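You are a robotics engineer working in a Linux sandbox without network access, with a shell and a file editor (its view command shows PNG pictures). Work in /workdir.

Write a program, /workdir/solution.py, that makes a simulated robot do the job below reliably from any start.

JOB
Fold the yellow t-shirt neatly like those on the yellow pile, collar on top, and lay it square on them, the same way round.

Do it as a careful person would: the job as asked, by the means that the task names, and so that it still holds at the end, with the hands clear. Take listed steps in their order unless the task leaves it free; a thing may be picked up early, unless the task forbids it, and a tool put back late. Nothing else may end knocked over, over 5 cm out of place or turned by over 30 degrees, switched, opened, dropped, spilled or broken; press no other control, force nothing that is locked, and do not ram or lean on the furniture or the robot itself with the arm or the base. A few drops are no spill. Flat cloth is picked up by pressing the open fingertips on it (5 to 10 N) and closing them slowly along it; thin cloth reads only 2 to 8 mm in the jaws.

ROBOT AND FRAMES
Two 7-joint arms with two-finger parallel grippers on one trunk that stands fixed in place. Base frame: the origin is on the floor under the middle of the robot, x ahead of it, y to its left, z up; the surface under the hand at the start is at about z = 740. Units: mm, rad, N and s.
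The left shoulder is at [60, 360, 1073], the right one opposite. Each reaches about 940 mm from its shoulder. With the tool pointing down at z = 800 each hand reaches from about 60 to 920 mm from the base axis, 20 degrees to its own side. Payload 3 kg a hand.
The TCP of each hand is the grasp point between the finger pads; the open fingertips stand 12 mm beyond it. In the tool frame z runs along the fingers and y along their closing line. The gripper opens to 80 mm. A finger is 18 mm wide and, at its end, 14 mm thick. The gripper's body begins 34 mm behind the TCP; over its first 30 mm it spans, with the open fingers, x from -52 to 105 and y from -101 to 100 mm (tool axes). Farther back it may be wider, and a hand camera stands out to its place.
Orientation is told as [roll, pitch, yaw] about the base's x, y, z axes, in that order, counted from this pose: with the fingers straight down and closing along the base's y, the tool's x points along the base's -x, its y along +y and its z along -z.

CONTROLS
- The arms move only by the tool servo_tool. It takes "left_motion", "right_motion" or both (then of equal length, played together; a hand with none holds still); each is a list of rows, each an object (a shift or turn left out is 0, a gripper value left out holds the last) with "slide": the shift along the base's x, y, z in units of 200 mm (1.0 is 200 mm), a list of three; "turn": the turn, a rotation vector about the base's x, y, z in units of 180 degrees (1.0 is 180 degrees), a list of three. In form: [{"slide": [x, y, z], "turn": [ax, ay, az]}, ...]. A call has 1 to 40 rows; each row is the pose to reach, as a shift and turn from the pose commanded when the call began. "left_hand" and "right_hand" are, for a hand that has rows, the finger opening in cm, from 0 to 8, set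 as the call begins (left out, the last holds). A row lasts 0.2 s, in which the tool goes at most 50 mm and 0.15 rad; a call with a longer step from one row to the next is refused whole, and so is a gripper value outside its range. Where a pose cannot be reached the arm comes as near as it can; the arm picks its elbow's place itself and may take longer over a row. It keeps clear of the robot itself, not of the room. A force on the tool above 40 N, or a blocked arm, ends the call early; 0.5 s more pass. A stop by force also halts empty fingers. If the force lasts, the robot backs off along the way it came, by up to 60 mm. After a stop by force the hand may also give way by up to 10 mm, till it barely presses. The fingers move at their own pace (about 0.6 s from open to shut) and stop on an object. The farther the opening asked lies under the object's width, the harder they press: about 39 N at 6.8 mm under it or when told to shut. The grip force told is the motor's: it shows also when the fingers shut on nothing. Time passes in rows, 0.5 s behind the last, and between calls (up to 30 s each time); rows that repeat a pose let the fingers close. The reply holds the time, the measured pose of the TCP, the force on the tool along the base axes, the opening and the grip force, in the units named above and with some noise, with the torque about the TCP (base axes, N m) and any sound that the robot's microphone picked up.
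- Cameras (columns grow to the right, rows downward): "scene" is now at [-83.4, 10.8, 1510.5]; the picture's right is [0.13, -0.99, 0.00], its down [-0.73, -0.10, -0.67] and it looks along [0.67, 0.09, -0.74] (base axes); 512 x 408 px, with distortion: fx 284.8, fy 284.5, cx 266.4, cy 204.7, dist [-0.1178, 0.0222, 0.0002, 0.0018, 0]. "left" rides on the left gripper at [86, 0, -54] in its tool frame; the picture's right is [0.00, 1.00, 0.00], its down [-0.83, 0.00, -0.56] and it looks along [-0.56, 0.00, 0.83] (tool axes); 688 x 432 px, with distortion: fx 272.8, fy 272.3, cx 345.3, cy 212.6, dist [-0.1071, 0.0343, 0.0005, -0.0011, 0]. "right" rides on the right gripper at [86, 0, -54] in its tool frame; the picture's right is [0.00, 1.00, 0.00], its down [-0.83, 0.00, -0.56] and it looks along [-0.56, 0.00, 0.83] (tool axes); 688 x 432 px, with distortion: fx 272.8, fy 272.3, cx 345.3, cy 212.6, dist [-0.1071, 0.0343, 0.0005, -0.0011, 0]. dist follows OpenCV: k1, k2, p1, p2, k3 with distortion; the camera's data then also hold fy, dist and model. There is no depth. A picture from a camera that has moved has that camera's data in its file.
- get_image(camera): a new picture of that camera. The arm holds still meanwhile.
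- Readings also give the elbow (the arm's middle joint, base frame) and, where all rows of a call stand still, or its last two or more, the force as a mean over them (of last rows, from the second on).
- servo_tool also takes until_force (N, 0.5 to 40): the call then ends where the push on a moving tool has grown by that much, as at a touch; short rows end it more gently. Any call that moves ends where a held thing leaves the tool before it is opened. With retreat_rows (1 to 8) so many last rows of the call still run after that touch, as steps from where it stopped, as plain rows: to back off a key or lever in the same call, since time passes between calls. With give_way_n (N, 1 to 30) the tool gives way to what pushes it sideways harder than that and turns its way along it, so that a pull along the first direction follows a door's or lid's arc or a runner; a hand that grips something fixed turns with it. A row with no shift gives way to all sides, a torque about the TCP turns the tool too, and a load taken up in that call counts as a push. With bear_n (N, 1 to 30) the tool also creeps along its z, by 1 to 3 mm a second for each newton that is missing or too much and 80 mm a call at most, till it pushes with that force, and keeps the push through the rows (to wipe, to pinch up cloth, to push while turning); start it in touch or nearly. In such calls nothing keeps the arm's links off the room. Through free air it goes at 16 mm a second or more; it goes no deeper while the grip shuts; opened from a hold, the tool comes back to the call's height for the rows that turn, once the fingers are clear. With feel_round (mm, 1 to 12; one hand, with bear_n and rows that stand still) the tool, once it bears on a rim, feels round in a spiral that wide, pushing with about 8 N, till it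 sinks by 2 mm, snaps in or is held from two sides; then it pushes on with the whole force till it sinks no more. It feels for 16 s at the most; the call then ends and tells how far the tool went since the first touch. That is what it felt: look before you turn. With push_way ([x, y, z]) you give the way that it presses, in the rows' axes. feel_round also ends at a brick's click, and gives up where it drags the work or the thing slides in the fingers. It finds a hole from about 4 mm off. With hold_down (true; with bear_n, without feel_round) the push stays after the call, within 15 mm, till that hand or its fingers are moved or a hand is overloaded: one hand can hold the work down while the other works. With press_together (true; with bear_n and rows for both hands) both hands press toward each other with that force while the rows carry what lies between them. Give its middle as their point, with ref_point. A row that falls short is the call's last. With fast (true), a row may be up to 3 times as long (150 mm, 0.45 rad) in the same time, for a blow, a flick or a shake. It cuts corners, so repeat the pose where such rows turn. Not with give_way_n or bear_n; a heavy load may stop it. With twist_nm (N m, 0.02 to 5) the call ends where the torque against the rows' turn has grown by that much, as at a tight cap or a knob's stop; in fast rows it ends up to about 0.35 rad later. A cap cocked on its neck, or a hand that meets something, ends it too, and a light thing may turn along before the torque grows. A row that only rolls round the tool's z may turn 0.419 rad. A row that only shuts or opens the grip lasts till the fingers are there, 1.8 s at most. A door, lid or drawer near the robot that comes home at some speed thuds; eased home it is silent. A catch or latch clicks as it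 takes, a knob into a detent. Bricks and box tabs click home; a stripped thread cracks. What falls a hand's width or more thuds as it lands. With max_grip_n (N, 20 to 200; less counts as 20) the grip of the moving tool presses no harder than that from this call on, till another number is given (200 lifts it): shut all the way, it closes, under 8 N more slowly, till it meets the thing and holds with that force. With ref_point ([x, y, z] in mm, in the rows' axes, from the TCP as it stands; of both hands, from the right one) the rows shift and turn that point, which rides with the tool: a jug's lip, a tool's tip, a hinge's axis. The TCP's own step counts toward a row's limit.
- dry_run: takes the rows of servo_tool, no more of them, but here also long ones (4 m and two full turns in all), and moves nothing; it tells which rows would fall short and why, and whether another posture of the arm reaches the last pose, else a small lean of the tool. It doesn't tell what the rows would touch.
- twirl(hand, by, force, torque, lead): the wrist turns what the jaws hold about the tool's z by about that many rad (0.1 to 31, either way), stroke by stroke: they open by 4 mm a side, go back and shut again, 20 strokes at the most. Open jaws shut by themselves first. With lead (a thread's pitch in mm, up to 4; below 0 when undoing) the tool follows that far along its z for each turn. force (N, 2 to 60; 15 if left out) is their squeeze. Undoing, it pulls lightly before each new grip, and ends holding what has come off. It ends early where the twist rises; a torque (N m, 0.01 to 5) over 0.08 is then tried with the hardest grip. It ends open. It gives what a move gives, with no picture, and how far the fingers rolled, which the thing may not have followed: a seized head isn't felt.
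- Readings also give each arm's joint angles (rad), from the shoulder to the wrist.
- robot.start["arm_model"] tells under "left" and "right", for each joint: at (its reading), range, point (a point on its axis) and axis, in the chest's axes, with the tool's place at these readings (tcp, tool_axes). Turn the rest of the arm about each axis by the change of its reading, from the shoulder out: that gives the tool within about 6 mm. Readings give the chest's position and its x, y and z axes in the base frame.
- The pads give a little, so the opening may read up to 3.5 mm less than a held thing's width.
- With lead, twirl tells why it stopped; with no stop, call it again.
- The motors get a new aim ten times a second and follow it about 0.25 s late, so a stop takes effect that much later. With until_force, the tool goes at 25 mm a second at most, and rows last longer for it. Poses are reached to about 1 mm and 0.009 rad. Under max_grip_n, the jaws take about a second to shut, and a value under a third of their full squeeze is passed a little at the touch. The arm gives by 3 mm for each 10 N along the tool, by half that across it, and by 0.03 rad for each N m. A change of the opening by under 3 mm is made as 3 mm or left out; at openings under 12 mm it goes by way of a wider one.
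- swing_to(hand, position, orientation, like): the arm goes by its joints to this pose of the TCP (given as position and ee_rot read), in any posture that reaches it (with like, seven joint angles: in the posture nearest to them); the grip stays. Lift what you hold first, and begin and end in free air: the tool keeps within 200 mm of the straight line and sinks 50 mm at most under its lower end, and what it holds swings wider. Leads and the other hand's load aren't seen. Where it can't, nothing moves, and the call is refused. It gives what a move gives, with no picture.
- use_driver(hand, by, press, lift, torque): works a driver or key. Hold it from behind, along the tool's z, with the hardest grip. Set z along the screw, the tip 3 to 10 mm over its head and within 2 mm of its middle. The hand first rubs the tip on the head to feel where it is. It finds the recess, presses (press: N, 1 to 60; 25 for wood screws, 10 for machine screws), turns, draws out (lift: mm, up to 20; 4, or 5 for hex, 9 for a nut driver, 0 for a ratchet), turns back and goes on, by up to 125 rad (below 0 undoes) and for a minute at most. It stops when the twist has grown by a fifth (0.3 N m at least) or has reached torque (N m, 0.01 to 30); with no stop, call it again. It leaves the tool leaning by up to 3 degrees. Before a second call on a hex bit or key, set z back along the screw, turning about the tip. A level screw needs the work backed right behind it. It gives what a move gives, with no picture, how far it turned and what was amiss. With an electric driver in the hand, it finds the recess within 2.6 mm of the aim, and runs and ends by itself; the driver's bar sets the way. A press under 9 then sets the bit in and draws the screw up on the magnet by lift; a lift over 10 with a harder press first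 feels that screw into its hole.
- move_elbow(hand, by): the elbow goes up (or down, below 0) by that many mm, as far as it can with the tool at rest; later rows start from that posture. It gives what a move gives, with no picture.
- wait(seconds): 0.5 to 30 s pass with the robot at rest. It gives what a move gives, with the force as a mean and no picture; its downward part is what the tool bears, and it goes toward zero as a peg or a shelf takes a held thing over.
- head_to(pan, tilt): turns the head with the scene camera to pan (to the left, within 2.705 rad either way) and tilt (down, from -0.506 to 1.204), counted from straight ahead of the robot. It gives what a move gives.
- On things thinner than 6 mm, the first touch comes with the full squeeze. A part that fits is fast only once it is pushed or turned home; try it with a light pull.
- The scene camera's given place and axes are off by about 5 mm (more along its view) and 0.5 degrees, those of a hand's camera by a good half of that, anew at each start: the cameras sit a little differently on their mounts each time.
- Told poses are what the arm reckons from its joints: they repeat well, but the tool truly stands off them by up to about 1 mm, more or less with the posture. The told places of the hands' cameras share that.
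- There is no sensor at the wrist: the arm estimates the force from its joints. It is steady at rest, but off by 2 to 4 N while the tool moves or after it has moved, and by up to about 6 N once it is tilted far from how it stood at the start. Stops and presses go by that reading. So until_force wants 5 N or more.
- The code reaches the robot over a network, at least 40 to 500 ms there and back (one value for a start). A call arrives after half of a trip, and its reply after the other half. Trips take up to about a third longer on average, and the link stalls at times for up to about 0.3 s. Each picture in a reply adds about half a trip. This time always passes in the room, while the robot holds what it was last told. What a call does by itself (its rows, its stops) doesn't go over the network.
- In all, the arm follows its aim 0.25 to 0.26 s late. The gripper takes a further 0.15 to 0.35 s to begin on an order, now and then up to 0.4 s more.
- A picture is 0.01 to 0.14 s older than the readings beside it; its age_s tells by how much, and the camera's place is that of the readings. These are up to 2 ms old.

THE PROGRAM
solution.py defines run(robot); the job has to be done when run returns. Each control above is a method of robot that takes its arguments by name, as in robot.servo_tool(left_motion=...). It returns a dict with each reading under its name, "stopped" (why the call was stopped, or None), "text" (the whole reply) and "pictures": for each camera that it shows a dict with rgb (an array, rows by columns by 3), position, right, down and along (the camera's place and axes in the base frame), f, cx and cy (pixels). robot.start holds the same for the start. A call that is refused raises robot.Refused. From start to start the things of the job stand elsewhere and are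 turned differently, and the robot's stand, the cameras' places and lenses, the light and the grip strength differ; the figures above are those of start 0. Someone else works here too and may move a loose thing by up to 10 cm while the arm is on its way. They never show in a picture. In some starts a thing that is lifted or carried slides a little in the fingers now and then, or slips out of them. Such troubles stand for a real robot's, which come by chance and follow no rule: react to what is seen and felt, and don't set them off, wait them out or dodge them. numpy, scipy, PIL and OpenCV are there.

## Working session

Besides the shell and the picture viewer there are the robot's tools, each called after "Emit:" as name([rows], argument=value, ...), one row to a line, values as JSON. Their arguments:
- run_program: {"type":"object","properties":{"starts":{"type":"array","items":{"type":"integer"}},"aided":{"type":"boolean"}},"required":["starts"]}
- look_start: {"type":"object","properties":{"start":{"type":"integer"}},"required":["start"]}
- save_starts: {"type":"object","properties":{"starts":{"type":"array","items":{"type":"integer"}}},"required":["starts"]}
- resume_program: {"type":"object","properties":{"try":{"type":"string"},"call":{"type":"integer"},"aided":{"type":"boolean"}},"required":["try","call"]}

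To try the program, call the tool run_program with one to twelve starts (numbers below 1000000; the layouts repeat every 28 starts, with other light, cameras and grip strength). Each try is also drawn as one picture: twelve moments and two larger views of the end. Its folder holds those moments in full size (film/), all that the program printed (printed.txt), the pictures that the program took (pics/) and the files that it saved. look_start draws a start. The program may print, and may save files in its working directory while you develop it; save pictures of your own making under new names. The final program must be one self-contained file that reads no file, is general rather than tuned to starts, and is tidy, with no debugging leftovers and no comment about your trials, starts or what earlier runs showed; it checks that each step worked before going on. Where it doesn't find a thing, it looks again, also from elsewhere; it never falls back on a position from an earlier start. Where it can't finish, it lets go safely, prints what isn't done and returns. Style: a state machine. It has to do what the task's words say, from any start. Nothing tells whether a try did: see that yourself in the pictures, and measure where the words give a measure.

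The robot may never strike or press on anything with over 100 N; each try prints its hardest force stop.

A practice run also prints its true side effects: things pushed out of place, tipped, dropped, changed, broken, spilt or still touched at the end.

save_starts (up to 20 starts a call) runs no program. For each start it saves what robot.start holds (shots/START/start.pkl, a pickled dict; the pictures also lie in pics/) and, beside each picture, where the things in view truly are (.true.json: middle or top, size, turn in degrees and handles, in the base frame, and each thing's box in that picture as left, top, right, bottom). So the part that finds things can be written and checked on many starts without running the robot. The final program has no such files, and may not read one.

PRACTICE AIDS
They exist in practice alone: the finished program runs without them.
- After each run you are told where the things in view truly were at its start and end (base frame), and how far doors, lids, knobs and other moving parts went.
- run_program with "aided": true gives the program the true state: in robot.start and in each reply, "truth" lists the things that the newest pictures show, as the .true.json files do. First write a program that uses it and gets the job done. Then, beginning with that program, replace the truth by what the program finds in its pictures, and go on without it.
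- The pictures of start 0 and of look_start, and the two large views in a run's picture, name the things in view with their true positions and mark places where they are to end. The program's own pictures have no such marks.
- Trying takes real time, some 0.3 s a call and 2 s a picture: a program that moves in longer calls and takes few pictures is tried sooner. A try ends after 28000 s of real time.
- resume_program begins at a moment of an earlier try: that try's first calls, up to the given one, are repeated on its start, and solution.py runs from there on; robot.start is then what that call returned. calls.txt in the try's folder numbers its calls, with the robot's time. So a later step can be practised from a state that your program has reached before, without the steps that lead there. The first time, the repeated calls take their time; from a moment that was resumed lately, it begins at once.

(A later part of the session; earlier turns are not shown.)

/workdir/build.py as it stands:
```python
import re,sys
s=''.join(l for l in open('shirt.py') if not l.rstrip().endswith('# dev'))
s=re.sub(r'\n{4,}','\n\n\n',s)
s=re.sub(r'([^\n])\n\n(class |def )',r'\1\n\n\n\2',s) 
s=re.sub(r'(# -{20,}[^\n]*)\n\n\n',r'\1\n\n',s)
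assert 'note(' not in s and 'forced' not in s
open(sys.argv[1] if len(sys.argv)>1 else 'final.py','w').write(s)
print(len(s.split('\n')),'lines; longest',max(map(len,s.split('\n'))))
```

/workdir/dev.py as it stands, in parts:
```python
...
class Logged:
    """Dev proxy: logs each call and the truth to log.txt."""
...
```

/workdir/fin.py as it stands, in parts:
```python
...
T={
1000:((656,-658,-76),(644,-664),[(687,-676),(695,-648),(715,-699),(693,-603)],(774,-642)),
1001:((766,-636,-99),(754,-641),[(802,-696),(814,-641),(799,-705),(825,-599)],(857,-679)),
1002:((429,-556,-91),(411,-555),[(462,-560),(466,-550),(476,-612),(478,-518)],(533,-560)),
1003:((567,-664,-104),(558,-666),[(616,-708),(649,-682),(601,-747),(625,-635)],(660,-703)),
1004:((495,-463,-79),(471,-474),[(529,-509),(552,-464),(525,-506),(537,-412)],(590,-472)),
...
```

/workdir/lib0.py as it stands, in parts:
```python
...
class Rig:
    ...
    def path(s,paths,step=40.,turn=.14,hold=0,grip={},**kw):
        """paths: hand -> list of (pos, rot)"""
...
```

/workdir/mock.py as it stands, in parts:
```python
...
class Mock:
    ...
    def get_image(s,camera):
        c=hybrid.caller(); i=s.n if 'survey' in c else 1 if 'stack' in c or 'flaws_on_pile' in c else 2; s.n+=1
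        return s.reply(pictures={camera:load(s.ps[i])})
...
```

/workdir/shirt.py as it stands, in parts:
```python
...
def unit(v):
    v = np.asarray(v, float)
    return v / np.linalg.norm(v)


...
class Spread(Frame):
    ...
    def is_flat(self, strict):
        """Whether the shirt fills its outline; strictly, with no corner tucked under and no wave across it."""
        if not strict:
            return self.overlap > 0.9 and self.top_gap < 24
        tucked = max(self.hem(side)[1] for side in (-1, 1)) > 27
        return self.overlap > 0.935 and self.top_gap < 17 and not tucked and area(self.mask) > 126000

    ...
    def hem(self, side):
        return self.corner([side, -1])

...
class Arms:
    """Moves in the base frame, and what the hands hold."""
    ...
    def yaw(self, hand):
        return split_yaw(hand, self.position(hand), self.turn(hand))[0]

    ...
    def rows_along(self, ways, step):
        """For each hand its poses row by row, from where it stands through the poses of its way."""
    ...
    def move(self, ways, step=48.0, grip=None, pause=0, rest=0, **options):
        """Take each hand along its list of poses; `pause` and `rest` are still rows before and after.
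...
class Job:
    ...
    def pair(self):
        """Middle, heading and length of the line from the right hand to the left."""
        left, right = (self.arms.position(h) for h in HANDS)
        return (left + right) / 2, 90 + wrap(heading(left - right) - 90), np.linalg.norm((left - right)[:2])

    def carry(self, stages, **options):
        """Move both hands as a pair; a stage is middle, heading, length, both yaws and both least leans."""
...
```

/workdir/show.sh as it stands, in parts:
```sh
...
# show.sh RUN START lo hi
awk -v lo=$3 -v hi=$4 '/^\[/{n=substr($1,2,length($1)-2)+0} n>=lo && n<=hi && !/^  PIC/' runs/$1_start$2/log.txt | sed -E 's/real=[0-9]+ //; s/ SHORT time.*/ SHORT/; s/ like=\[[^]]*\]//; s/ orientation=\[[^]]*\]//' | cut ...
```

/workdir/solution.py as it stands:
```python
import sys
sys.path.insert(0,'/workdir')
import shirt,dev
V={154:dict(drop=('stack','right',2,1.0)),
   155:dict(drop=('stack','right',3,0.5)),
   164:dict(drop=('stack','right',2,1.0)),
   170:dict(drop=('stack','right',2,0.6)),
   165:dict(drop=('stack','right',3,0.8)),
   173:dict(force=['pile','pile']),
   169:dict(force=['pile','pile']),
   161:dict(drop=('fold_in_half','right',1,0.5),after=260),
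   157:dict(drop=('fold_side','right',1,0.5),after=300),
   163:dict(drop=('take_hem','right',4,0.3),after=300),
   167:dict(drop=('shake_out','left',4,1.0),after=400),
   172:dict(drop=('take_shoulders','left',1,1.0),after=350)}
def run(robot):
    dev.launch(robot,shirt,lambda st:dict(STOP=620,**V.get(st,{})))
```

```bash
cd /workdir && python - <<'E'
s=open('shirt.py').read()
def rep(a,b):
    global s
    assert s.count(a)==1,(s.count(a),a)
    s=s.replace(a,b)
rep('''strictly, with no corner tucked under and no wave across it."""''','''strictly, with no corner or sleeve tucked in and no wave across it."""''')
rep('''        tucked = max(self.hem(side)[1] for side in (-1, 1)) > 27
''','''        cuff = min((self.inner @ unit([0.85 * side, 0.5])).max() for side in (-1, 1))
        tucked = cuff < 314 or max(self.hem(side)[1] for side in (-1, 1)) > 27
''')
open('shirt.py','w').write(s)
open('solution.py','w').write('''import sys
sys.path.insert(0,'/workdir')
import shirt as S,dev,numpy as np
def run(robot):
    r=dev.Logged(robot); job=S.Job.__new__(S.Job); job.arms=arms=S.Arms(r); arms.holding={'left','right'}
    middle,first,span=job.pair(); yaws=np.array([arms.yaw(h) for h in S.HANDS]); end=np.array([-85,85]); early=first+(90-first)/4
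    got={}
    arms.move=lambda ways,**k:got.update(ways)
    job.carry([(middle+[0,0,110],early,span-6,yaws+early-first,(8,8)),((680,-40,740+470),90,span-10,end,(20,15))])
    del arms.move
    rows=arms.rows_along(got,48.0); r.say('#',span,first,yaws,len(rows['left']))
    for i in range(1,12):
        r.say('# row',i,[(rows[h][i][0].round(),rows[h][i][1].as_euler('xyz',degrees=True).round()) for h in S.HANDS],np.linalg.norm(rows['left'][i][0]-rows['right'][i][0]).round())
        arms.mind_elbow=lambda h:None
        try: arms.move({h:[rows[h][i]] for h in S.HANDS},rest=2)
        except S.Setback as e: r.say('#',e); r.get_image(camera='scene'); break
        if i in(4,7,9): r.get_image(camera='scene')
''')
E
sed -n 60,66p runs/020_start173/calls.txt
```

```text
60 113.2 s servo_tool
61 114.8 s servo_tool
62 116.6 s servo_tool
63 117.7 s move_elbow
64 120.1 s servo_tool
65 122.3 s servo_tool
66 123.9 s move_elbow
```

Emit:
resume_program(try="020_start173", call=63, aided=true)

```text
start 173: the program ran to its end; ended at 135 s after 14 calls; force stops 0; side effects: painting tee is still touched; picture: runs/021_start173/film.png
truly, at the start (base frame, mm): yellow t-shirt middle [698.0, 141.0, 778.0], its own corners (two of the hem, then the upper outer ends) [[692.0, 104.0, 746.0], [670.0, 159.0, 746.0], [627.0, 202.0, 746.0], [756.0, 125.0, 746.0]], the middle of its top edge [684.0, 183.0, 792.0], 18% lying open; felt basket middle [687.0, 146.0, 770.0], turned -59.0 degrees
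truly, at the end (base frame, mm): yellow t-shirt middle [616.0, -90.0, 922.0], its own corners (two of the hem, then the upper outer ends) [[599.0, -236.0, 1094.0], [666.0, -235.0, 853.0], [492.0, -19.0, 743.0], [692.0, 24.0, 1079.0]], the middle of its top edge [689.0, -2.0, 845.0], 25% lying open
```

```bash
cd /workdir; grep -v "^  PIC" runs/021_start173/log.txt | sed -E 's/real=[0-9]+ //; s/array//g' | cut -c1-260; ls runs/021_start173/pics; python - <<'E'
import glob,cv2,numpy as np
fs=sorted(glob.glob('/workdir/runs/021_start173/pics/*scene.png'))
cv2.imwrite('/workdir/v/a.png',np.hstack([cv2.resize(cv2.imread(f)[0:330,90:440],None,fx=1.3,fy=1.3) for f in fs[-3:]]))
E
```

```text
# 228.5952974144481 8.807141550550554 [-169.90402449   84.8677939 ] 16
# row 1 [(([ 642., -206.,  791.]), ([   3.,   17., -164.])), (([ 424., -259.,  818.]), ([-6., -2., 90.]))] 226.0
[1] t=119.2   L(642,-205,787) g3.0 F(-0,1,1) R(425,-259,818) g2.7 F(-1,1,-0) E (330,176,1088) (176,-334,1377) Q 0.41,1.34,0.80,0.94,-1.21,1.06,-1.62 0.15,0.12,0.09,2.85,-0.08,0.06,-1.24
# row 2 [(([ 638., -197.,  823.]), ([   6.,   12., -159.])), (([ 428., -268.,  841.]), ([-7., -1., 95.]))] 223.0
[2] t=120.6   L(639,-197,822) g3.0 F(0,-1,1) R(428,-268,841) g2.7 F(0,0,-0) E (340,197,1117) (147,-340,1387) Q 0.33,1.26,0.85,1.04,-1.13,1.06,-1.57 0.10,0.02,0.14,2.86,-0.02,0.14,-1.41
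# row 3 [(([ 635., -188.,  855.]), ([   7.,    7., -154.])), (([ 432., -277.,  864.]), ([ -7.,  -0., 100.]))] 222.0
[3] t=122.0   L(634,-187,855) g3.0 F(-0,0,2) R(432,-277,864) g2.7 F(-0,0,0) E (346,217,1140) (121,-343,1393) Q 0.26,1.20,0.90,1.12,-1.05,1.08,-1.51 0.10,-0.06,0.13,2.87,0.03,0.21,-1.55
# row 4 [(([ 631., -178.,  887.]), ([   8.,    2., -149.])), (([ 436., -287.,  887.]), ([ -8.,   1., 105.]))] 223.0
[4] t=123.4   L(630,-178,887) g3.0 F(0,-1,0) R(436,-287,887) g2.7 F(-0,1,0) E (349,235,1158) (95,-348,1397) Q 0.19,1.15,0.96,1.18,-0.96,1.10,-1.47 0.10,-0.14,0.10,2.87,0.03,0.27,-1.66
[5] t=123.4 get_image camera=scene L(630,-178,887) g3.0 F(0,-1,0) R(436,-287,887) g2.7 F(-0,1,0) E (349,235,1158) (95,-348,1397) Q 0.19,1.15,0.96,1.18,-0.96,1.10,-1.47 0.10,-0.14,0.10,2.87,0.03,0.27,-1.66
# row 5 [(([ 637., -155.,  914.]), ([   9.,    2., -144.])), (([ 455., -278.,  914.]), ([ -8.,   0., 103.]))] 220.0
[6] t=125.3   L(637,-155,914) g3.0 F(-1,0,1) R(455,-278,914) g2.7 F(-1,-0,0) E (351,258,1180) (82,-349,1399) Q 0.11,1.09,0.99,1.26,-0.97,1.10,-1.38 0.11,-0.18,0.10,2.81,0.05,0.37,-1.64
# row 6 [(([ 642., -131.,  941.]), ([  10.,    2., -139.])), (([ 473., -269.,  941.]), ([ -9.,  -0., 102.]))] 218.0
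[7] t=126.7   L(642,-132,941) g3.0 F(0,-1,-0) R(473,-270,941) g2.7 F(-0,3,-0) E (349,281,1204) (74,-349,1399) Q 0.03,1.01,1.01,1.35,-0.94,1.08,-1.30 0.11,-0.21,0.11,2.74,0.05,0.45,-1.60
# row 7 [(([ 648., -108.,  968.]), ([  11.,    1., -133.])), (([ 492., -261.,  968.]), ([ -9.,  -0., 100.]))] 219.0
[8] t=128.1   L(648,-107,968) g3.0 F(-0,-1,1) R(492,-260,967) g2.7 F(-2,-1,0) E (342,300,1226) (71,-349,1399) Q -0.04,0.94,1.03,1.42,-0.91,1.07,-1.22 0.11,-0.21,0.12,2.66,0.05,0.53,-1.56
[9] t=128.1 get_image camera=scene L(648,-107,968) g3.0 F(-0,-1,1) R(492,-260,967) g2.7 F(-2,-1,0) E (342,300,1226) (71,-349,1399) Q -0.04,0.94,1.03,1.42,-0.91,1.07,-1.22 0.11,-0.21,0.12,2.66,0.05,0.53,-1.56
# row 8 [(([654., -84., 995.]), ([  12.,    0., -128.])), (([ 510., -252.,  995.]), ([-10.,  -1.,  99.]))] 221.0
[10] t=130.0   L(654,-85,994) g3.0 F(-1,-0,1) R(510,-253,996) g2.7 F(-1,0,-1) E (336,320,1242) (69,-349,1399) Q -0.12,0.89,1.07,1.47,-0.89,1.06,-1.15 0.11,-0.22,0.13,2.58,0.04,0.60,-1.51
# row 9 [(([ 659.,  -57., 1031.]), ([  13.,   -1., -121.])), (([ 538., -237., 1031.]), ([-11.,  -2.,  96.]))] 218.0
[11] t=131.4   L(660,-56,1031) g3.0 F(-0,-1,0) R(538,-237,1030) g2.7 F(0,0,-2) E (322,338,1267) (77,-347,1399) Q -0.20,0.80,1.10,1.52,-0.83,1.07,-1.08 0.12,-0.20,0.13,2.46,0.05,0.69,-1.46
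[12] t=131.4 get_image camera=scene L(660,-56,1031) g3.0 F(-0,-1,0) R(538,-237,1030) g2.7 F(0,0,-2) E (322,338,1267) (77,-347,1399) Q -0.20,0.80,1.10,1.52,-0.83,1.07,-1.08 0.12,-0.20,0.13,2.46,0.05,0.69,-1.46
# row 10 [(([ 664.,  -29., 1066.]), ([  14.,   -2., -114.])), (([ 565., -222., 1066.]), ([-11.,  -2.,  94.]))] 217.0
[13] t=133.4   L(664,-28,1065) g3.0 F(-0,0,1) R(566,-222,1066) g2.7 F(-2,-1,2) E (305,355,1289) (90,-344,1398) Q -0.29,0.72,1.14,1.57,-0.77,1.06,-1.00 0.11,-0.15,0.15,2.32,0.03,0.79,-1.39
# row 11 [(([ 6.690e+02, -1.000e+00,  1.102e+03]), ([  16.,   -4., -107.])), (([ 593., -207., 1102.]), ([-12.,  -3.,  92.]))] 220.0
[14] t=134.9   L(669,-2,1102) g2.7 F(-0,-1,0) R(593,-207,1102) g2.7 F(-2,0,-0) E (289,369,1305) (105,-342,1396) Q -0.38,0.65,1.19,1.59,-0.74,1.07,-0.92 0.12,-0.11,0.16,2.17,0.02,0.87,-1.34
088_scene.json
088_scene.png
092_scene.json
092_scene.png
095_scene.json
095_scene.png
```

View /workdir/v/a.png

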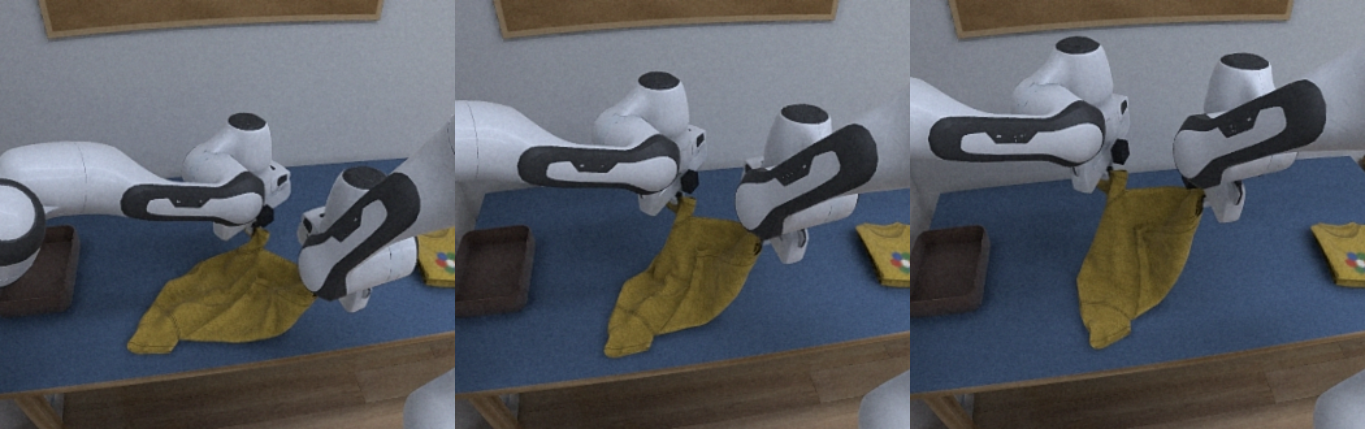

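```bash
cd /workdir && timeout 300 python mock.py 22 70 1 flat | tail -4; python build.py solution.py && python -c "import solution" && diff solution_019.py solution.py; cp shirt.py shirt_022.py; cp solution.py solution_022.py; grep -n "#" solution.py | grep -v -- "----"
```

```text
# holds [(13, False)] line 170
Not neat: its print is puckered or lies too low, it lies too far along the pile.
Not done: the shirt lies on the pile, but its print is puckered or lies too low and it lies too far along the pile.
time 660.2999999999998
1390 lines; longest 118
9c9
< A failed check leads to start_over or take_off, any other setback to recover and search.
---
> A failed check leads to start_over, or by search to take_off; any other setback leads to recover.
251a252,257
>     def hidden_by(self, corners, z):
>         """Mask of what a body with these corners hides of the plan at this height."""
>         eye = np.asarray(self.picture["position"])
>         cast = eye[:2] + (corners - eye)[:, :2] * (z - eye[2]) / (corners[:, 2:] - eye[2])
>         return filled(cv2.convexHull(cast.astype(np.float32))[:, 0])
> 
331c337
<     def box(self, margin):
---
>     def box(self, margin, top=PILE_TOP):
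334c340
<                          for side in (-1, 1) for v in (-margin, self.length + margin) for z in (TABLE, PILE_TOP)])
---
>                          for side in (-1, 1) for v in (-margin, self.length + margin) for z in (TABLE, top)])
405c411
<         """Whether the shirt fills its outline; strictly, with no corner tucked under and no wave across it."""
---
>         """Whether the shirt fills its outline; strictly, with no corner or sleeve tucked in and no wave across it."""
408c414,415
<         tucked = max(self.hem(side)[1] for side in (-1, 1)) > 27
---
>         cuff = min((self.inner @ unit([0.85 * side, 0.5])).max() for side in (-1, 1))
>         tucked = cuff < 314 or max(self.hem(side)[1] for side in (-1, 1)) > 27
715c722,723
<         tests = {"it is creased": size < 0.92 or area(plan.creases() & chest) > 150,
---
>         tests = {"its print is puckered or lies too low": size < 0.935,
>                  "it is creased": area(plan.creases() & chest) > 150,
719c727
<                  "it lies too far along the pile": not 1 < along < 36,
---
>                  "it lies too far along the pile": not -1 < along < 37,
1230c1238,1240
<         end = pile.world([-3, 24 + (pile.length - packet.length) / 2])
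---
>         # Close to the shoulder the fingers cannot trail, and upright fingers draw the shirt farther.
>         inset = np.interp(np.linalg.norm(pile.origin - shoulder("right")[:2]), [440, 520], [30, 23])
>         end = pile.world([-5, inset + (pile.length - packet.length) / 2])
1255c1265
<             return self.take_off
---
>             return self.search
1303,1304c1313,1315
<             plan = self.look("right", (self.near + 280, y), 520).plan(TABLE + 15)
<             found = blobs(plan.cloth & self.top & (self.to_pile > 60), 5000)
---
>             shot = self.look("right", (self.near + 280, y), 520)
>             pile = shot.hidden_by(self.pile.box(35, PILE_TOP + 30), TABLE + 15)
>             found = blobs(shot.plan(TABLE + 15).cloth & self.top & ~pile, 5000)
35:# Half of the flat shirt: u across it, v from the hem to the collar.
42:# The side folds taper, so that the flaps overlap and the hem's end hides under the collar's end.
1173:        # A pinch that has to turn straight on its way twists the flap and so takes up cloth.
1238:        # Close to the shoulder the fingers cannot trail, and upright fingers draw the shirt farther.
```

Emit:
run_program(starts=[1012,1013,1014,1015,1016,1017,1018,1019,1020,1021,1022,1023], aided=false)

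```text
start 1012: the program ran to its end; ended at 749 s after 309 calls; force stops 0; side effects: none; picture: runs/022_start1012/film.png
truly, at the start (base frame, mm): yellow t-shirt middle [704.0, 139.0, 778.0], its own corners (two of the hem, then the upper outer ends) [[677.0, 114.0, 746.0], [694.0, 171.0, 746.0], [686.0, 230.0, 746.0], [741.0, 92.0, 746.0]], the middle of its top edge [719.0, 181.0, 792.0], 19% lying open; felt basket middle [699.0, 150.0, 770.0], turned -96.0 degrees
truly, at the end (base frame, mm): yellow t-shirt middle [601.0, -541.0, 795.0], its own corners (two of the hem, then the upper outer ends) [[632.0, -583.0, 790.0], [681.0, -578.0, 787.0], [596.0, -580.0, 795.0], [666.0, -549.0, 786.0]], the middle of its top edge [709.0, -593.0, 783.0], 26% lying open; felt basket middle [700.0, 155.0, 770.0], turned -96.0 degrees; folded yellow t-shirt middle [613.0, -542.0, 771.0], turned -107.0 degrees; folded yellow t-shirt middle [608.0, -549.0, 750.0], turned -110.0 degrees
Not neat: it is too narrow or too wide.
Done: the shirt lies folded and square on the pile, collar on top.

start 1013: the program ran to its end; ended at 948 s after 374 calls; force stops 0; side effects: none; picture: runs/022_start1013/film.png
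truly, at the start (base frame, mm): yellow t-shirt middle [698.0, 141.0, 778.0], its own corners (two of the hem, then the upper outer ends) [[692.0, 104.0, 746.0], [670.0, 159.0, 746.0], [627.0, 202.0, 746.0], [756.0, 125.0, 746.0]], the middle of its top edge [684.0, 183.0, 792.0], 18% lying open
truly, at the end (base frame, mm): yellow t-shirt middle [582.0, -690.0, 795.0], its own corners (two of the hem, then the upper outer ends) [[628.0, -728.0, 788.0], [645.0, -691.0, 783.0], [634.0, -753.0, 783.0], [652.0, -645.0, 783.0]], the middle of its top edge [700.0, -715.0, 783.0], 27% lying open; felt basket middle [683.0, 154.0, 770.0], turned -59.0 degrees; folded yellow t-shirt middle [593.0, -690.0, 771.0], turned -97.0 degrees
Not neat: it lies too far along the pile.
Done: the shirt lies folded and square on the pile, collar on top.

start 1014: the program ran to its end; ended at 424 s after 157 calls; force stops 0; side effects: none; picture: runs/022_start1014/film.png
truly, at the start (base frame, mm): yellow t-shirt middle [657.0, 184.0, 778.0], its own corners (two of the hem, then the upper outer ends) [[630.0, 158.0, 746.0], [647.0, 215.0, 746.0], [639.0, 275.0, 746.0], [693.0, 136.0, 746.0]], the middle of its top edge [672.0, 226.0, 792.0], 18% lying open; felt basket middle [652.0, 195.0, 770.0], turned -97.0 degrees
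truly, at the end (base frame, mm): yellow t-shirt middle [627.0, -472.0, 794.0], its own corners (two of the hem, then the upper outer ends) [[676.0, -491.0, 786.0], [683.0, -455.0, 786.0], [725.0, -524.0, 783.0], [683.0, -445.0, 786.0]], the middle of its top edge [747.0, -432.0, 780.0], 28% lying open; felt basket middle [652.0, 199.0, 770.0], turned -97.0 degrees; folded yellow t-shirt middle [636.0, -467.0, 771.0], turned -77.0 degrees; folded yellow t-shirt middle [638.0, -469.0, 750.0], turned -79.0 degrees
Done: the shirt lies folded and square on the pile, collar on top.

start 1015: the program ran to its end; ended at 383 s after 158 calls; force stops 0; side effects: none; picture: runs/022_start1015/film.png
truly, at the start (base frame, mm): yellow t-shirt middle [571.0, 102.0, 778.0], its own corners (two of the hem, then the upper outer ends) [[546.0, 74.0, 746.0], [558.0, 133.0, 746.0], [544.0, 191.0, 746.0], [611.0, 58.0, 746.0]], the middle of its top edge [582.0, 145.0, 792.0], 19% lying open; felt basket middle [564.0, 113.0, 770.0], turned -91.0 degrees
truly, at the end (base frame, mm): yellow t-shirt middle [420.0, -570.0, 795.0], its own corners (two of the hem, then the upper outer ends) [[489.0, -590.0, 792.0], [500.0, -539.0, 785.0], [488.0, -599.0, 798.0], [467.0, -503.0, 794.0]], the middle of its top edge [525.0, -559.0, 783.0], 25% lying open; felt basket middle [565.0, 120.0, 770.0], turned -90.0 degrees; folded yellow t-shirt middle [438.0, -561.0, 771.0], turned -74.0 degrees; folded yellow t-shirt middle [440.0, -563.0, 750.0], turned -77.0 degrees
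Done: the shirt lies folded and square on the pile, collar on top.

start 1016: the program ran to its end; ended at 555 s after 248 calls; force stops 0; side effects: none; picture: runs/022_start1016/film.png
truly, at the start (base frame, mm): yellow t-shirt middle [556.0, 245.0, 778.0], its own corners (two of the hem, then the upper outer ends) [[523.0, 229.0, 746.0], [557.0, 278.0, 746.0], [569.0, 337.0, 746.0], [575.0, 188.0, 746.0]], the middle of its top edge [585.0, 279.0, 792.0], 19% lying open; felt basket middle [555.0, 257.0, 770.0], turned -116.0 degrees
truly, at the end (base frame, mm): yellow t-shirt middle [617.0, -569.0, 794.0], its own corners (two of the hem, then the upper outer ends) [[676.0, -600.0, 788.0], [693.0, -587.0, 788.0], [685.0, -613.0, 801.0], [666.0, -510.0, 784.0]], the middle of its top edge [733.0, -528.0, 784.0], 28% lying open; felt basket middle [554.0, 263.0, 770.0], turned -116.0 degrees; folded yellow t-shirt middle [624.0, -561.0, 771.0], turned -72.0 degrees; folded yellow t-shirt middle [626.0, -566.0, 750.0], turned -74.0 degrees
Done: the shirt lies folded and square on the pile, collar on top.

start 1017: the program ran to its end; ended at 993 s after 408 calls; force stops 1, the hardest at 44 N; side effects: none; picture: runs/022_start1017/film.png
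truly, at the start (base frame, mm): yellow t-shirt middle [719.0, 180.0, 778.0], its own corners (two of the hem, then the upper outer ends) [[688.0, 159.0, 746.0], [714.0, 212.0, 746.0], [716.0, 273.0, 746.0], [747.0, 127.0, 746.0]], the middle of its top edge [740.0, 218.0, 792.0], 19% lying open; felt basket middle [715.0, 191.0, 770.0], turned -106.0 degrees
truly, at the end (base frame, mm): yellow t-shirt middle [764.0, -642.0, 796.0], its own corners (two of the hem, then the upper outer ends) [[783.0, -657.0, 797.0], [811.0, -602.0, 789.0], [850.0, -668.0, 788.0], [809.0, -576.0, 783.0]], the middle of its top edge [885.0, -597.0, 781.0], 27% lying open; felt basket middle [718.0, 192.0, 770.0], turned -106.0 degrees; folded yellow t-shirt middle [772.0, -631.0, 771.0], turned -60.0 degrees
Not neat: it overhangs the pile, it lies too far along the pile.
Setback in take_hem: a move was stopped: stopped in row 5 (left hand): the force on the tool passed its limit at 44 N (the readings are from after the stop); the commanded pose is now the measured one.
Done: the shirt lies folded and square on the pile, collar on top.

start 1018: the program ran to its end; ended at 383 s after 173 calls; force stops 0; side effects: none; picture: runs/022_start1018/film.png
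truly, at the start (base frame, mm): yellow t-shirt middle [559.0, 246.0, 778.0], its own corners (two of the hem, then the upper outer ends) [[525.0, 231.0, 746.0], [559.0, 279.0, 746.0], [571.0, 338.0, 746.0], [578.0, 189.0, 746.0]], the middle of its top edge [586.0, 281.0, 792.0], 19% lying open; felt basket middle [557.0, 258.0, 770.0], turned -116.0 degrees
truly, at the end (base frame, mm): yellow t-shirt middle [668.0, -551.0, 796.0], its own corners (two of the hem, then the upper outer ends) [[727.0, -537.0, 800.0], [755.0, -570.0, 796.0], [735.0, -569.0, 802.0], [685.0, -485.0, 798.0]], the middle of its top edge [762.0, -517.0, 783.0], 25% lying open; felt basket middle [561.0, 258.0, 770.0], turned -116.0 degrees; folded yellow t-shirt middle [676.0, -551.0, 771.0], turned -70.0 degrees; folded yellow t-shirt middle [678.0, -557.0, 750.0], turned -72.0 degrees
Done: the shirt lies folded and square on the pile, collar on top.

start 1019: the program ran to its end; ended at 383 s after 158 calls; force stops 0; side effects: none; picture: runs/022_start1019/film.png
truly, at the start (base frame, mm): yellow t-shirt middle [700.0, 119.0, 778.0], its own corners (two of the hem, then the upper outer ends) [[667.0, 102.0, 746.0], [699.0, 152.0, 746.0], [708.0, 212.0, 746.0], [722.0, 63.0, 746.0]], the middle of its top edge [726.0, 155.0, 792.0], 19% lying open; felt basket middle [698.0, 131.0, 770.0], turned -113.0 degrees
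truly, at the end (base frame, mm): yellow t-shirt middle [675.0, -615.0, 795.0], its own corners (two of the hem, then the upper outer ends) [[737.0, -622.0, 792.0], [748.0, -604.0, 784.0], [755.0, -646.0, 793.0], [715.0, -544.0, 795.0]], the middle of its top edge [785.0, -578.0, 792.0], 26% lying open; felt basket middle [702.0, 138.0, 770.0], turned -112.0 degrees; folded yellow t-shirt middle [684.0, -614.0, 771.0], turned -72.0 degrees; folded yellow t-shirt middle [687.0, -618.0, 750.0], turned -75.0 degrees
Done: the shirt lies folded and square on the pile, collar on top.

start 1020: the program ran to its end; ended at 385 s after 163 calls; force stops 0; side effects: none; picture: runs/022_start1020/film.png
truly, at the start (base frame, mm): yellow t-shirt middle [548.0, 305.0, 778.0], its own corners (two of the hem, then the upper outer ends) [[531.0, 272.0, 746.0], [528.0, 331.0, 746.0], [500.0, 385.0, 746.0], [598.0, 272.0, 746.0]], the middle of its top edge [548.0, 349.0, 792.0], 19% lying open; felt basket middle [539.0, 313.0, 770.0], turned -77.0 degrees
truly, at the end (base frame, mm): yellow t-shirt middle [462.0, -412.0, 795.0], its own corners (two of the hem, then the upper outer ends) [[497.0, -419.0, 801.0], [528.0, -460.0, 789.0], [483.0, -493.0, 788.0], [520.0, -414.0, 799.0]], the middle of its top edge [534.0, -472.0, 783.0], 26% lying open; felt basket middle [537.0, 320.0, 770.0], turned -77.0 degrees; folded yellow t-shirt middle [472.0, -418.0, 771.0], turned -119.0 degrees; folded yellow t-shirt middle [465.0, -420.0, 750.0], turned -122.0 degrees
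Done: the shirt lies folded and square on the pile, collar on top.

start 1021: the program ran to its end; ended at 422 s after 172 calls; force stops 0; side effects: none; picture: runs/022_start1021/film.png
truly, at the start (base frame, mm): yellow t-shirt middle [499.0, 96.0, 778.0], its own corners (two of the hem, then the upper outer ends) [[464.0, 83.0, 746.0], [502.0, 129.0, 746.0], [517.0, 187.0, 746.0], [514.0, 38.0, 746.0]], the middle of its top edge [529.0, 129.0, 792.0], 18% lying open; felt basket middle [498.0, 108.0, 770.0], turned -119.0 degrees
truly, at the end (base frame, mm): yellow t-shirt middle [474.0, -664.0, 796.0], its own corners (two of the hem, then the upper outer ends) [[505.0, -661.0, 800.0], [545.0, -677.0, 787.0], [516.0, -738.0, 783.0], [540.0, -628.0, 792.0]], the middle of its top edge [579.0, -702.0, 783.0], 26% lying open; felt basket middle [504.0, 118.0, 770.0], turned -119.0 degrees; folded yellow t-shirt middle [485.0, -672.0, 771.0], turned -101.0 degrees
Done: the shirt lies folded and square on the pile, collar on top.

start 1022: the program ran to its end; ended at 528 s after 238 calls; force stops 1, the hardest at 40 N; side effects: none; picture: runs/022_start1022/film.png
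truly, at the start (base frame, mm): yellow t-shirt middle [689.0, 99.0, 778.0], its own corners (two of the hem, then the upper outer ends) [[659.0, 78.0, 746.0], [683.0, 132.0, 746.0], [683.0, 192.0, 746.0], [719.0, 48.0, 746.0]], the middle of its top edge [709.0, 139.0, 792.0], 19% lying open
truly, at the end (base frame, mm): yellow t-shirt middle [768.0, -646.0, 795.0], its own corners (two of the hem, then the upper outer ends) [[811.0, -701.0, 793.0], [851.0, -667.0, 795.0], [792.0, -716.0, 797.0], [830.0, -642.0, 793.0]], the middle of its top edge [857.0, -700.0, 788.0], 26% lying open; felt basket middle [688.0, 120.0, 770.0], turned -104.0 degrees
Setback in take_hem: a move was stopped: stopped in row 2 (left hand): the force on the tool passed its limit at 40 N (the readings are from after the stop); the commanded pose is now the measured one.
Done: the shirt lies folded and square on the pile, collar on top.

start 1023: the program ran to its end; ended at 704 s after 306 calls; force stops 0; side effects: none; picture: runs/022_start1023/film.png
truly, at the start (base frame, mm): yellow t-shirt middle [664.0, 236.0, 778.0], its own corners (two of the hem, then the upper outer ends) [[642.0, 206.0, 746.0], [649.0, 265.0, 746.0], [631.0, 323.0, 746.0], [708.0, 194.0, 746.0]], the middle of its top edge [672.0, 279.0, 792.0], 19% lying open; felt basket middle [657.0, 246.0, 770.0], turned -87.0 degrees
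truly, at the end (base frame, mm): yellow t-shirt middle [697.0, -509.0, 795.0], its own corners (two of the hem, then the upper outer ends) [[756.0, -503.0, 790.0], [751.0, -457.0, 787.0], [775.0, -539.0, 790.0], [740.0, -435.0, 783.0]], the middle of its top edge [806.0, -469.0, 782.0], 27% lying open; folded yellow t-shirt middle [702.0, -516.0, 771.0], turned -66.0 degrees; folded yellow t-shirt middle [704.0, -525.0, 750.0], turned -69.0 degrees; felt basket middle [659.0, 253.0, 770.0], turned -88.0 degrees
Setback in find_corner: the cloth has caught on a finger of the left hand.
Setback in take_shoulders: the cloth slipped out of the left hand.
Done: the shirt lies folded and square on the pile, collar on top.
```

```bash
cd /workdir && cat > fin_more.py <<'E'
T.update({
1012:((613,-542,-107),(601,-541),[(632,-583),(681,-578),(596,-580),(666,-549)],(709,-593)),
1013:((593,-690,-97),(582,-690),[(628,-728),(645,-691),(634,-753),(652,-645)],(700,-715)),
1014:((636,-467,-77),(627,-472),[(676,-491),(683,-455),(725,-524),(683,-445)],(747,-432)),
1015:((438,-561,-74),(420,-570),[(489,-590),(500,-539),(488,-599),(467,-503)],(525,-559)),
1016:((624,-561,-72),(617,-569),[(676,-600),(693,-587),(685,-613),(666,-510)],(733,-528)),
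1017:((772,-631,-60),(764,-642),[(783,-657),(811,-602),(850,-668),(809,-576)],(885,-597)),
1018:((676,-551,-70),(668,-551),[(727,-537),(755,-570),(735,-569),(685,-485)],(762,-517)),
1019:((684,-614,-72),(675,-615),[(737,-622),(748,-604),(755,-646),(715,-544)],(785,-578)),
1020:((472,-418,-119),(462,-412),[(497,-419),(528,-460),(483,-493),(520,-414)],(534,-472)),
1021:((485,-672,-101),(474,-664),[(505,-661),(545,-677),(516,-738),(540,-628)],(579,-702)),
1022:((772,-655,-117),(768,-646),[(811,-701),(851,-667),(792,-716),(830,-642)],(857,-700)),
1023:((702,-516,-66),(697,-509),[(756,-503),(751,-457),(775,-539),(740,-435)],(806,-469)),
})
E
python fin.py 022 $(seq 1012 1023); python meas.py 022 $(seq 1012 1023)
```

```text
1012 344_right.png middle [  3. -12.] neck [ 21. 107.] corners [[34, 30], [15, 76], [41, -5], [-9, 53]]
1013 406_right.png middle [  1. -11.] neck [ 12. 109.] corners [[33, 39], [-5, 52], [58, 48], [-52, 53]]
1014 183_right.png middle [  3. -10.] neck [ -9. 116.] corners [[32, 34], [-1, 48], [76, 74], [-11, 51]]
1015 183_right.png middle [  4. -20.] neck [22. 84.] corners [[42, 41], [-4, 66], [50, 38], [-48, 44]]
1016 278_right.png middle [ 5. -9.] neck [  2. 114.] corners [[53, 37], [46, 58], [68, 42], [-36, 56]]
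1017 444_right.png middle [  6. -12.] neck [ 27. 115.] corners [[28, -3], [-6, 48], [71, 49], [-29, 60]]
1018 195_right.png middle [-3. -8.] neck [-3. 92.] corners [[4, 53], [45, 68], [37, 49], [-59, 31]]
1019 183_right.png middle [-2. -9.] neck [ -3. 107.] corners [[24, 48], [10, 64], [52, 58], [-57, 51]]
1020 188_right.png middle [ -0. -12.] neck [17. 80.] corners [[-11, 22], [10, 69], [60, 46], [-27, 40]]
1021 198_right.png middle [ -6. -12.] neck [12. 98.] corners [[-15, 18], [-7, 60], [59, 43], [-54, 46]]
1022 268_right.png middle [-6. -8.] neck [ 2. 96.] corners [[23, 56], [-25, 76], [45, 46], [-38, 46]]
1023 333_right.png middle [-8. -2.] neck [ -1. 114.] corners [[10, 55], [-34, 69], [51, 57], [-59, 68]]
          fold-end L R | collar-end L R | fold, collar | extremes u,v
1012 pile   [ -84   84  -90   91 -118   96  -90   92 -120   99] print [ -3. -61.] ang -0.3
    333   [ -84   81  -83   83 -118  103  -85   89 -118  106] over 9 across 6 along 23 size 1.01 turn -7 crease 0 []
    344   [ -82   81  -83   87 -120  106  -84   89 -121  110] over 12 across 9 along 22 size 1.01 turn -6 crease 0 []
1013 pile   [ -81   86  -90   92 -111  106  -90   93 -113  109] print [  0. -54.] ang 0.6
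    178   [ -89   83  -95   86 -111  126  -96   88 -112  129] over 22 across 1 along 42 size 1.01 turn -1 crease 0 ['it overhangs the pile', 'it lies too far along the pile']
    190   [ -88   83  -96   89 -111  122  -97   90 -113  128] over 21 across 2 along 38 size 1.00 turn -3 crease 0 ['it lies too far along the pile']
    394   [ -83   83  -84   88 -111  115  -86   88 -112  118] over 12 across -5 along 26 size 1.03 turn -3 crease 0 []
    406   [ -82   83  -84   94 -113  117  -85   95 -115  121] over 15 across -2 along 23 size 1.00 turn -2 crease 0 []
1014 pile   [ -83   82  -90   85 -115   98  -91   85 -116  101] print [ -3. -58.] ang 1.1
    169   [ -79   76  -95   80 -115  106  -95   80 -119  113] over 14 across -9 along 31 size 0.99 turn 6 crease 0 []
    183   [ -79   76  -92   87 -118  109  -94   88 -121  110] over 12 across -3 along 28 size 0.98 turn 5 crease 0 []
1015 pile   [ -80   86  -86   90 -117   98  -86   91 -118   99] print [  1. -60.] ang 0.3
    170   [ -77   84  -82   89 -117   97  -83   89 -118  101] over 1 across 4 along 15 size 0.95 turn -1 crease 28 []
    183   [ -77   83  -82   94 -123   96  -83   94 -124  100] over 6 across 4 along 10 size 0.96 turn -3 crease 0 []
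1016 pile   [ -80   86  -87   88 -114  100  -88   89 -115  103] print [  1. -57.] ang 1.2
    266   [ -77   80  -84   92 -112  110  -84   94 -114  113] over 13 across -4 along 26 size 0.99 turn 0 crease 72 []
    278   [ -77   80  -84   95 -113  109  -85   97 -116  115] over 15 across -3 along 23 size 0.97 turn 1 crease 0 []
1017 pile   [ -88   77  -95   80 -116   99  -95   81 -118  101] print [ -8. -59.] ang 0.7
    168   [ -85   70  -91   73 -114  125  -91   74 -115  131] over 31 across 1 along 56 size 1.03 turn 2 crease 0 ['it overhangs the pile', 'it lies too far along the pile']
    180   [ -86   70  -92   72 -114  119  -93   73 -115  122] over 24 across 1 along 54 size 0.99 turn 2 crease 0 ['it overhangs the pile', 'it lies too far along the pile']
    433   [ -85   70  -91   88 -121  112  -92   89 -124  116] over 17 across 12 along 28 size 1.02 turn -3 crease 0 []
    444   [ -86   70  -92   95 -121  110  -92   95 -124  112] over 15 across 14 along 26 size 0.97 turn -7 crease 0 []
1018 pile   [ -85   83  -93   85 -119   98  -94   85 -120  100] print [ -4. -60.] ang 1.6
    182   [ -82   83  -91   77 -117  110  -92   84 -118  113] over 15 across 1 along 23 size 1.01 turn 7 crease 0 []
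    195   [ -82   81  -97   81 -117  104  -98   82 -118  110] over 11 across 2 along 17 size 0.99 turn 6 crease 0 []
1019 pile   [ -84   80  -90   84 -112  101  -91   85 -114  103] print [ -4. -56.] ang 0.4
    170   [ -82   74  -88   76 -112  113  -89   77 -113  115] over 16 across -7 along 24 size 0.98 turn 3 crease 0 []
    183   [ -82   74  -89   82 -113  108  -90   83 -114  112] over 12 across -6 along 20 size 0.98 turn 2 crease 0 []
1020 pile   [ -84   85  -89   94 -116   99  -90   95 -117  101] print [ -2. -58.] ang -0.8
    175   [ -87   82  -83   87 -114  117  -89   91 -115  128] over 28 across 3 along 22 size 0.98 turn 0 crease 0 ['it overhangs the pile']
    188   [ -83   82  -85   88 -117  100  -89   91 -118  108] over 8 across 4 along 17 size 0.97 turn 0 crease 0 []
1021 pile   [ -84   81  -90   87 -117   96  -90   90 -119   97] print [ -4. -60.] ang -0.3
    185   [ -84   78  -86   80 -116  104  -91   85 -118  111] over 15 across -5 along 25 size 0.96 turn 6 crease 48 []
    198   [ -85   78  -84   81 -118  103  -91   85 -119  107] over 12 across -4 along 21 size 1.00 turn 3 crease 0 []
1022 pile   [ -86   83  -94   90 -115  102  -94   92 -116  104] print [ -5. -58.] ang 0.1
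    256   [ -92   82  -96   85 -114  105  -97   89 -116  108] over 6 across -6 along 13 size 0.98 turn 0 crease 0 []
    268   [ -92   81  -96   84 -115  104  -97   88 -116  106] over 6 across -4 along 12 size 0.98 turn 0 crease 0 []
1023 pile   [ -85   82  -91   85 -118   98  -91   86 -119   99] print [ -4. -60.] ang 0.6
    321   [ -83   76  -96   77 -116  109  -96   79 -117  111] over 14 across -2 along 29 size 1.00 turn -0 crease 0 []
    333   [ -84   76  -94   79 -115  110  -96   80 -117  113] over 15 across -0 along 28 size 0.99 turn -2 crease 0 []
```

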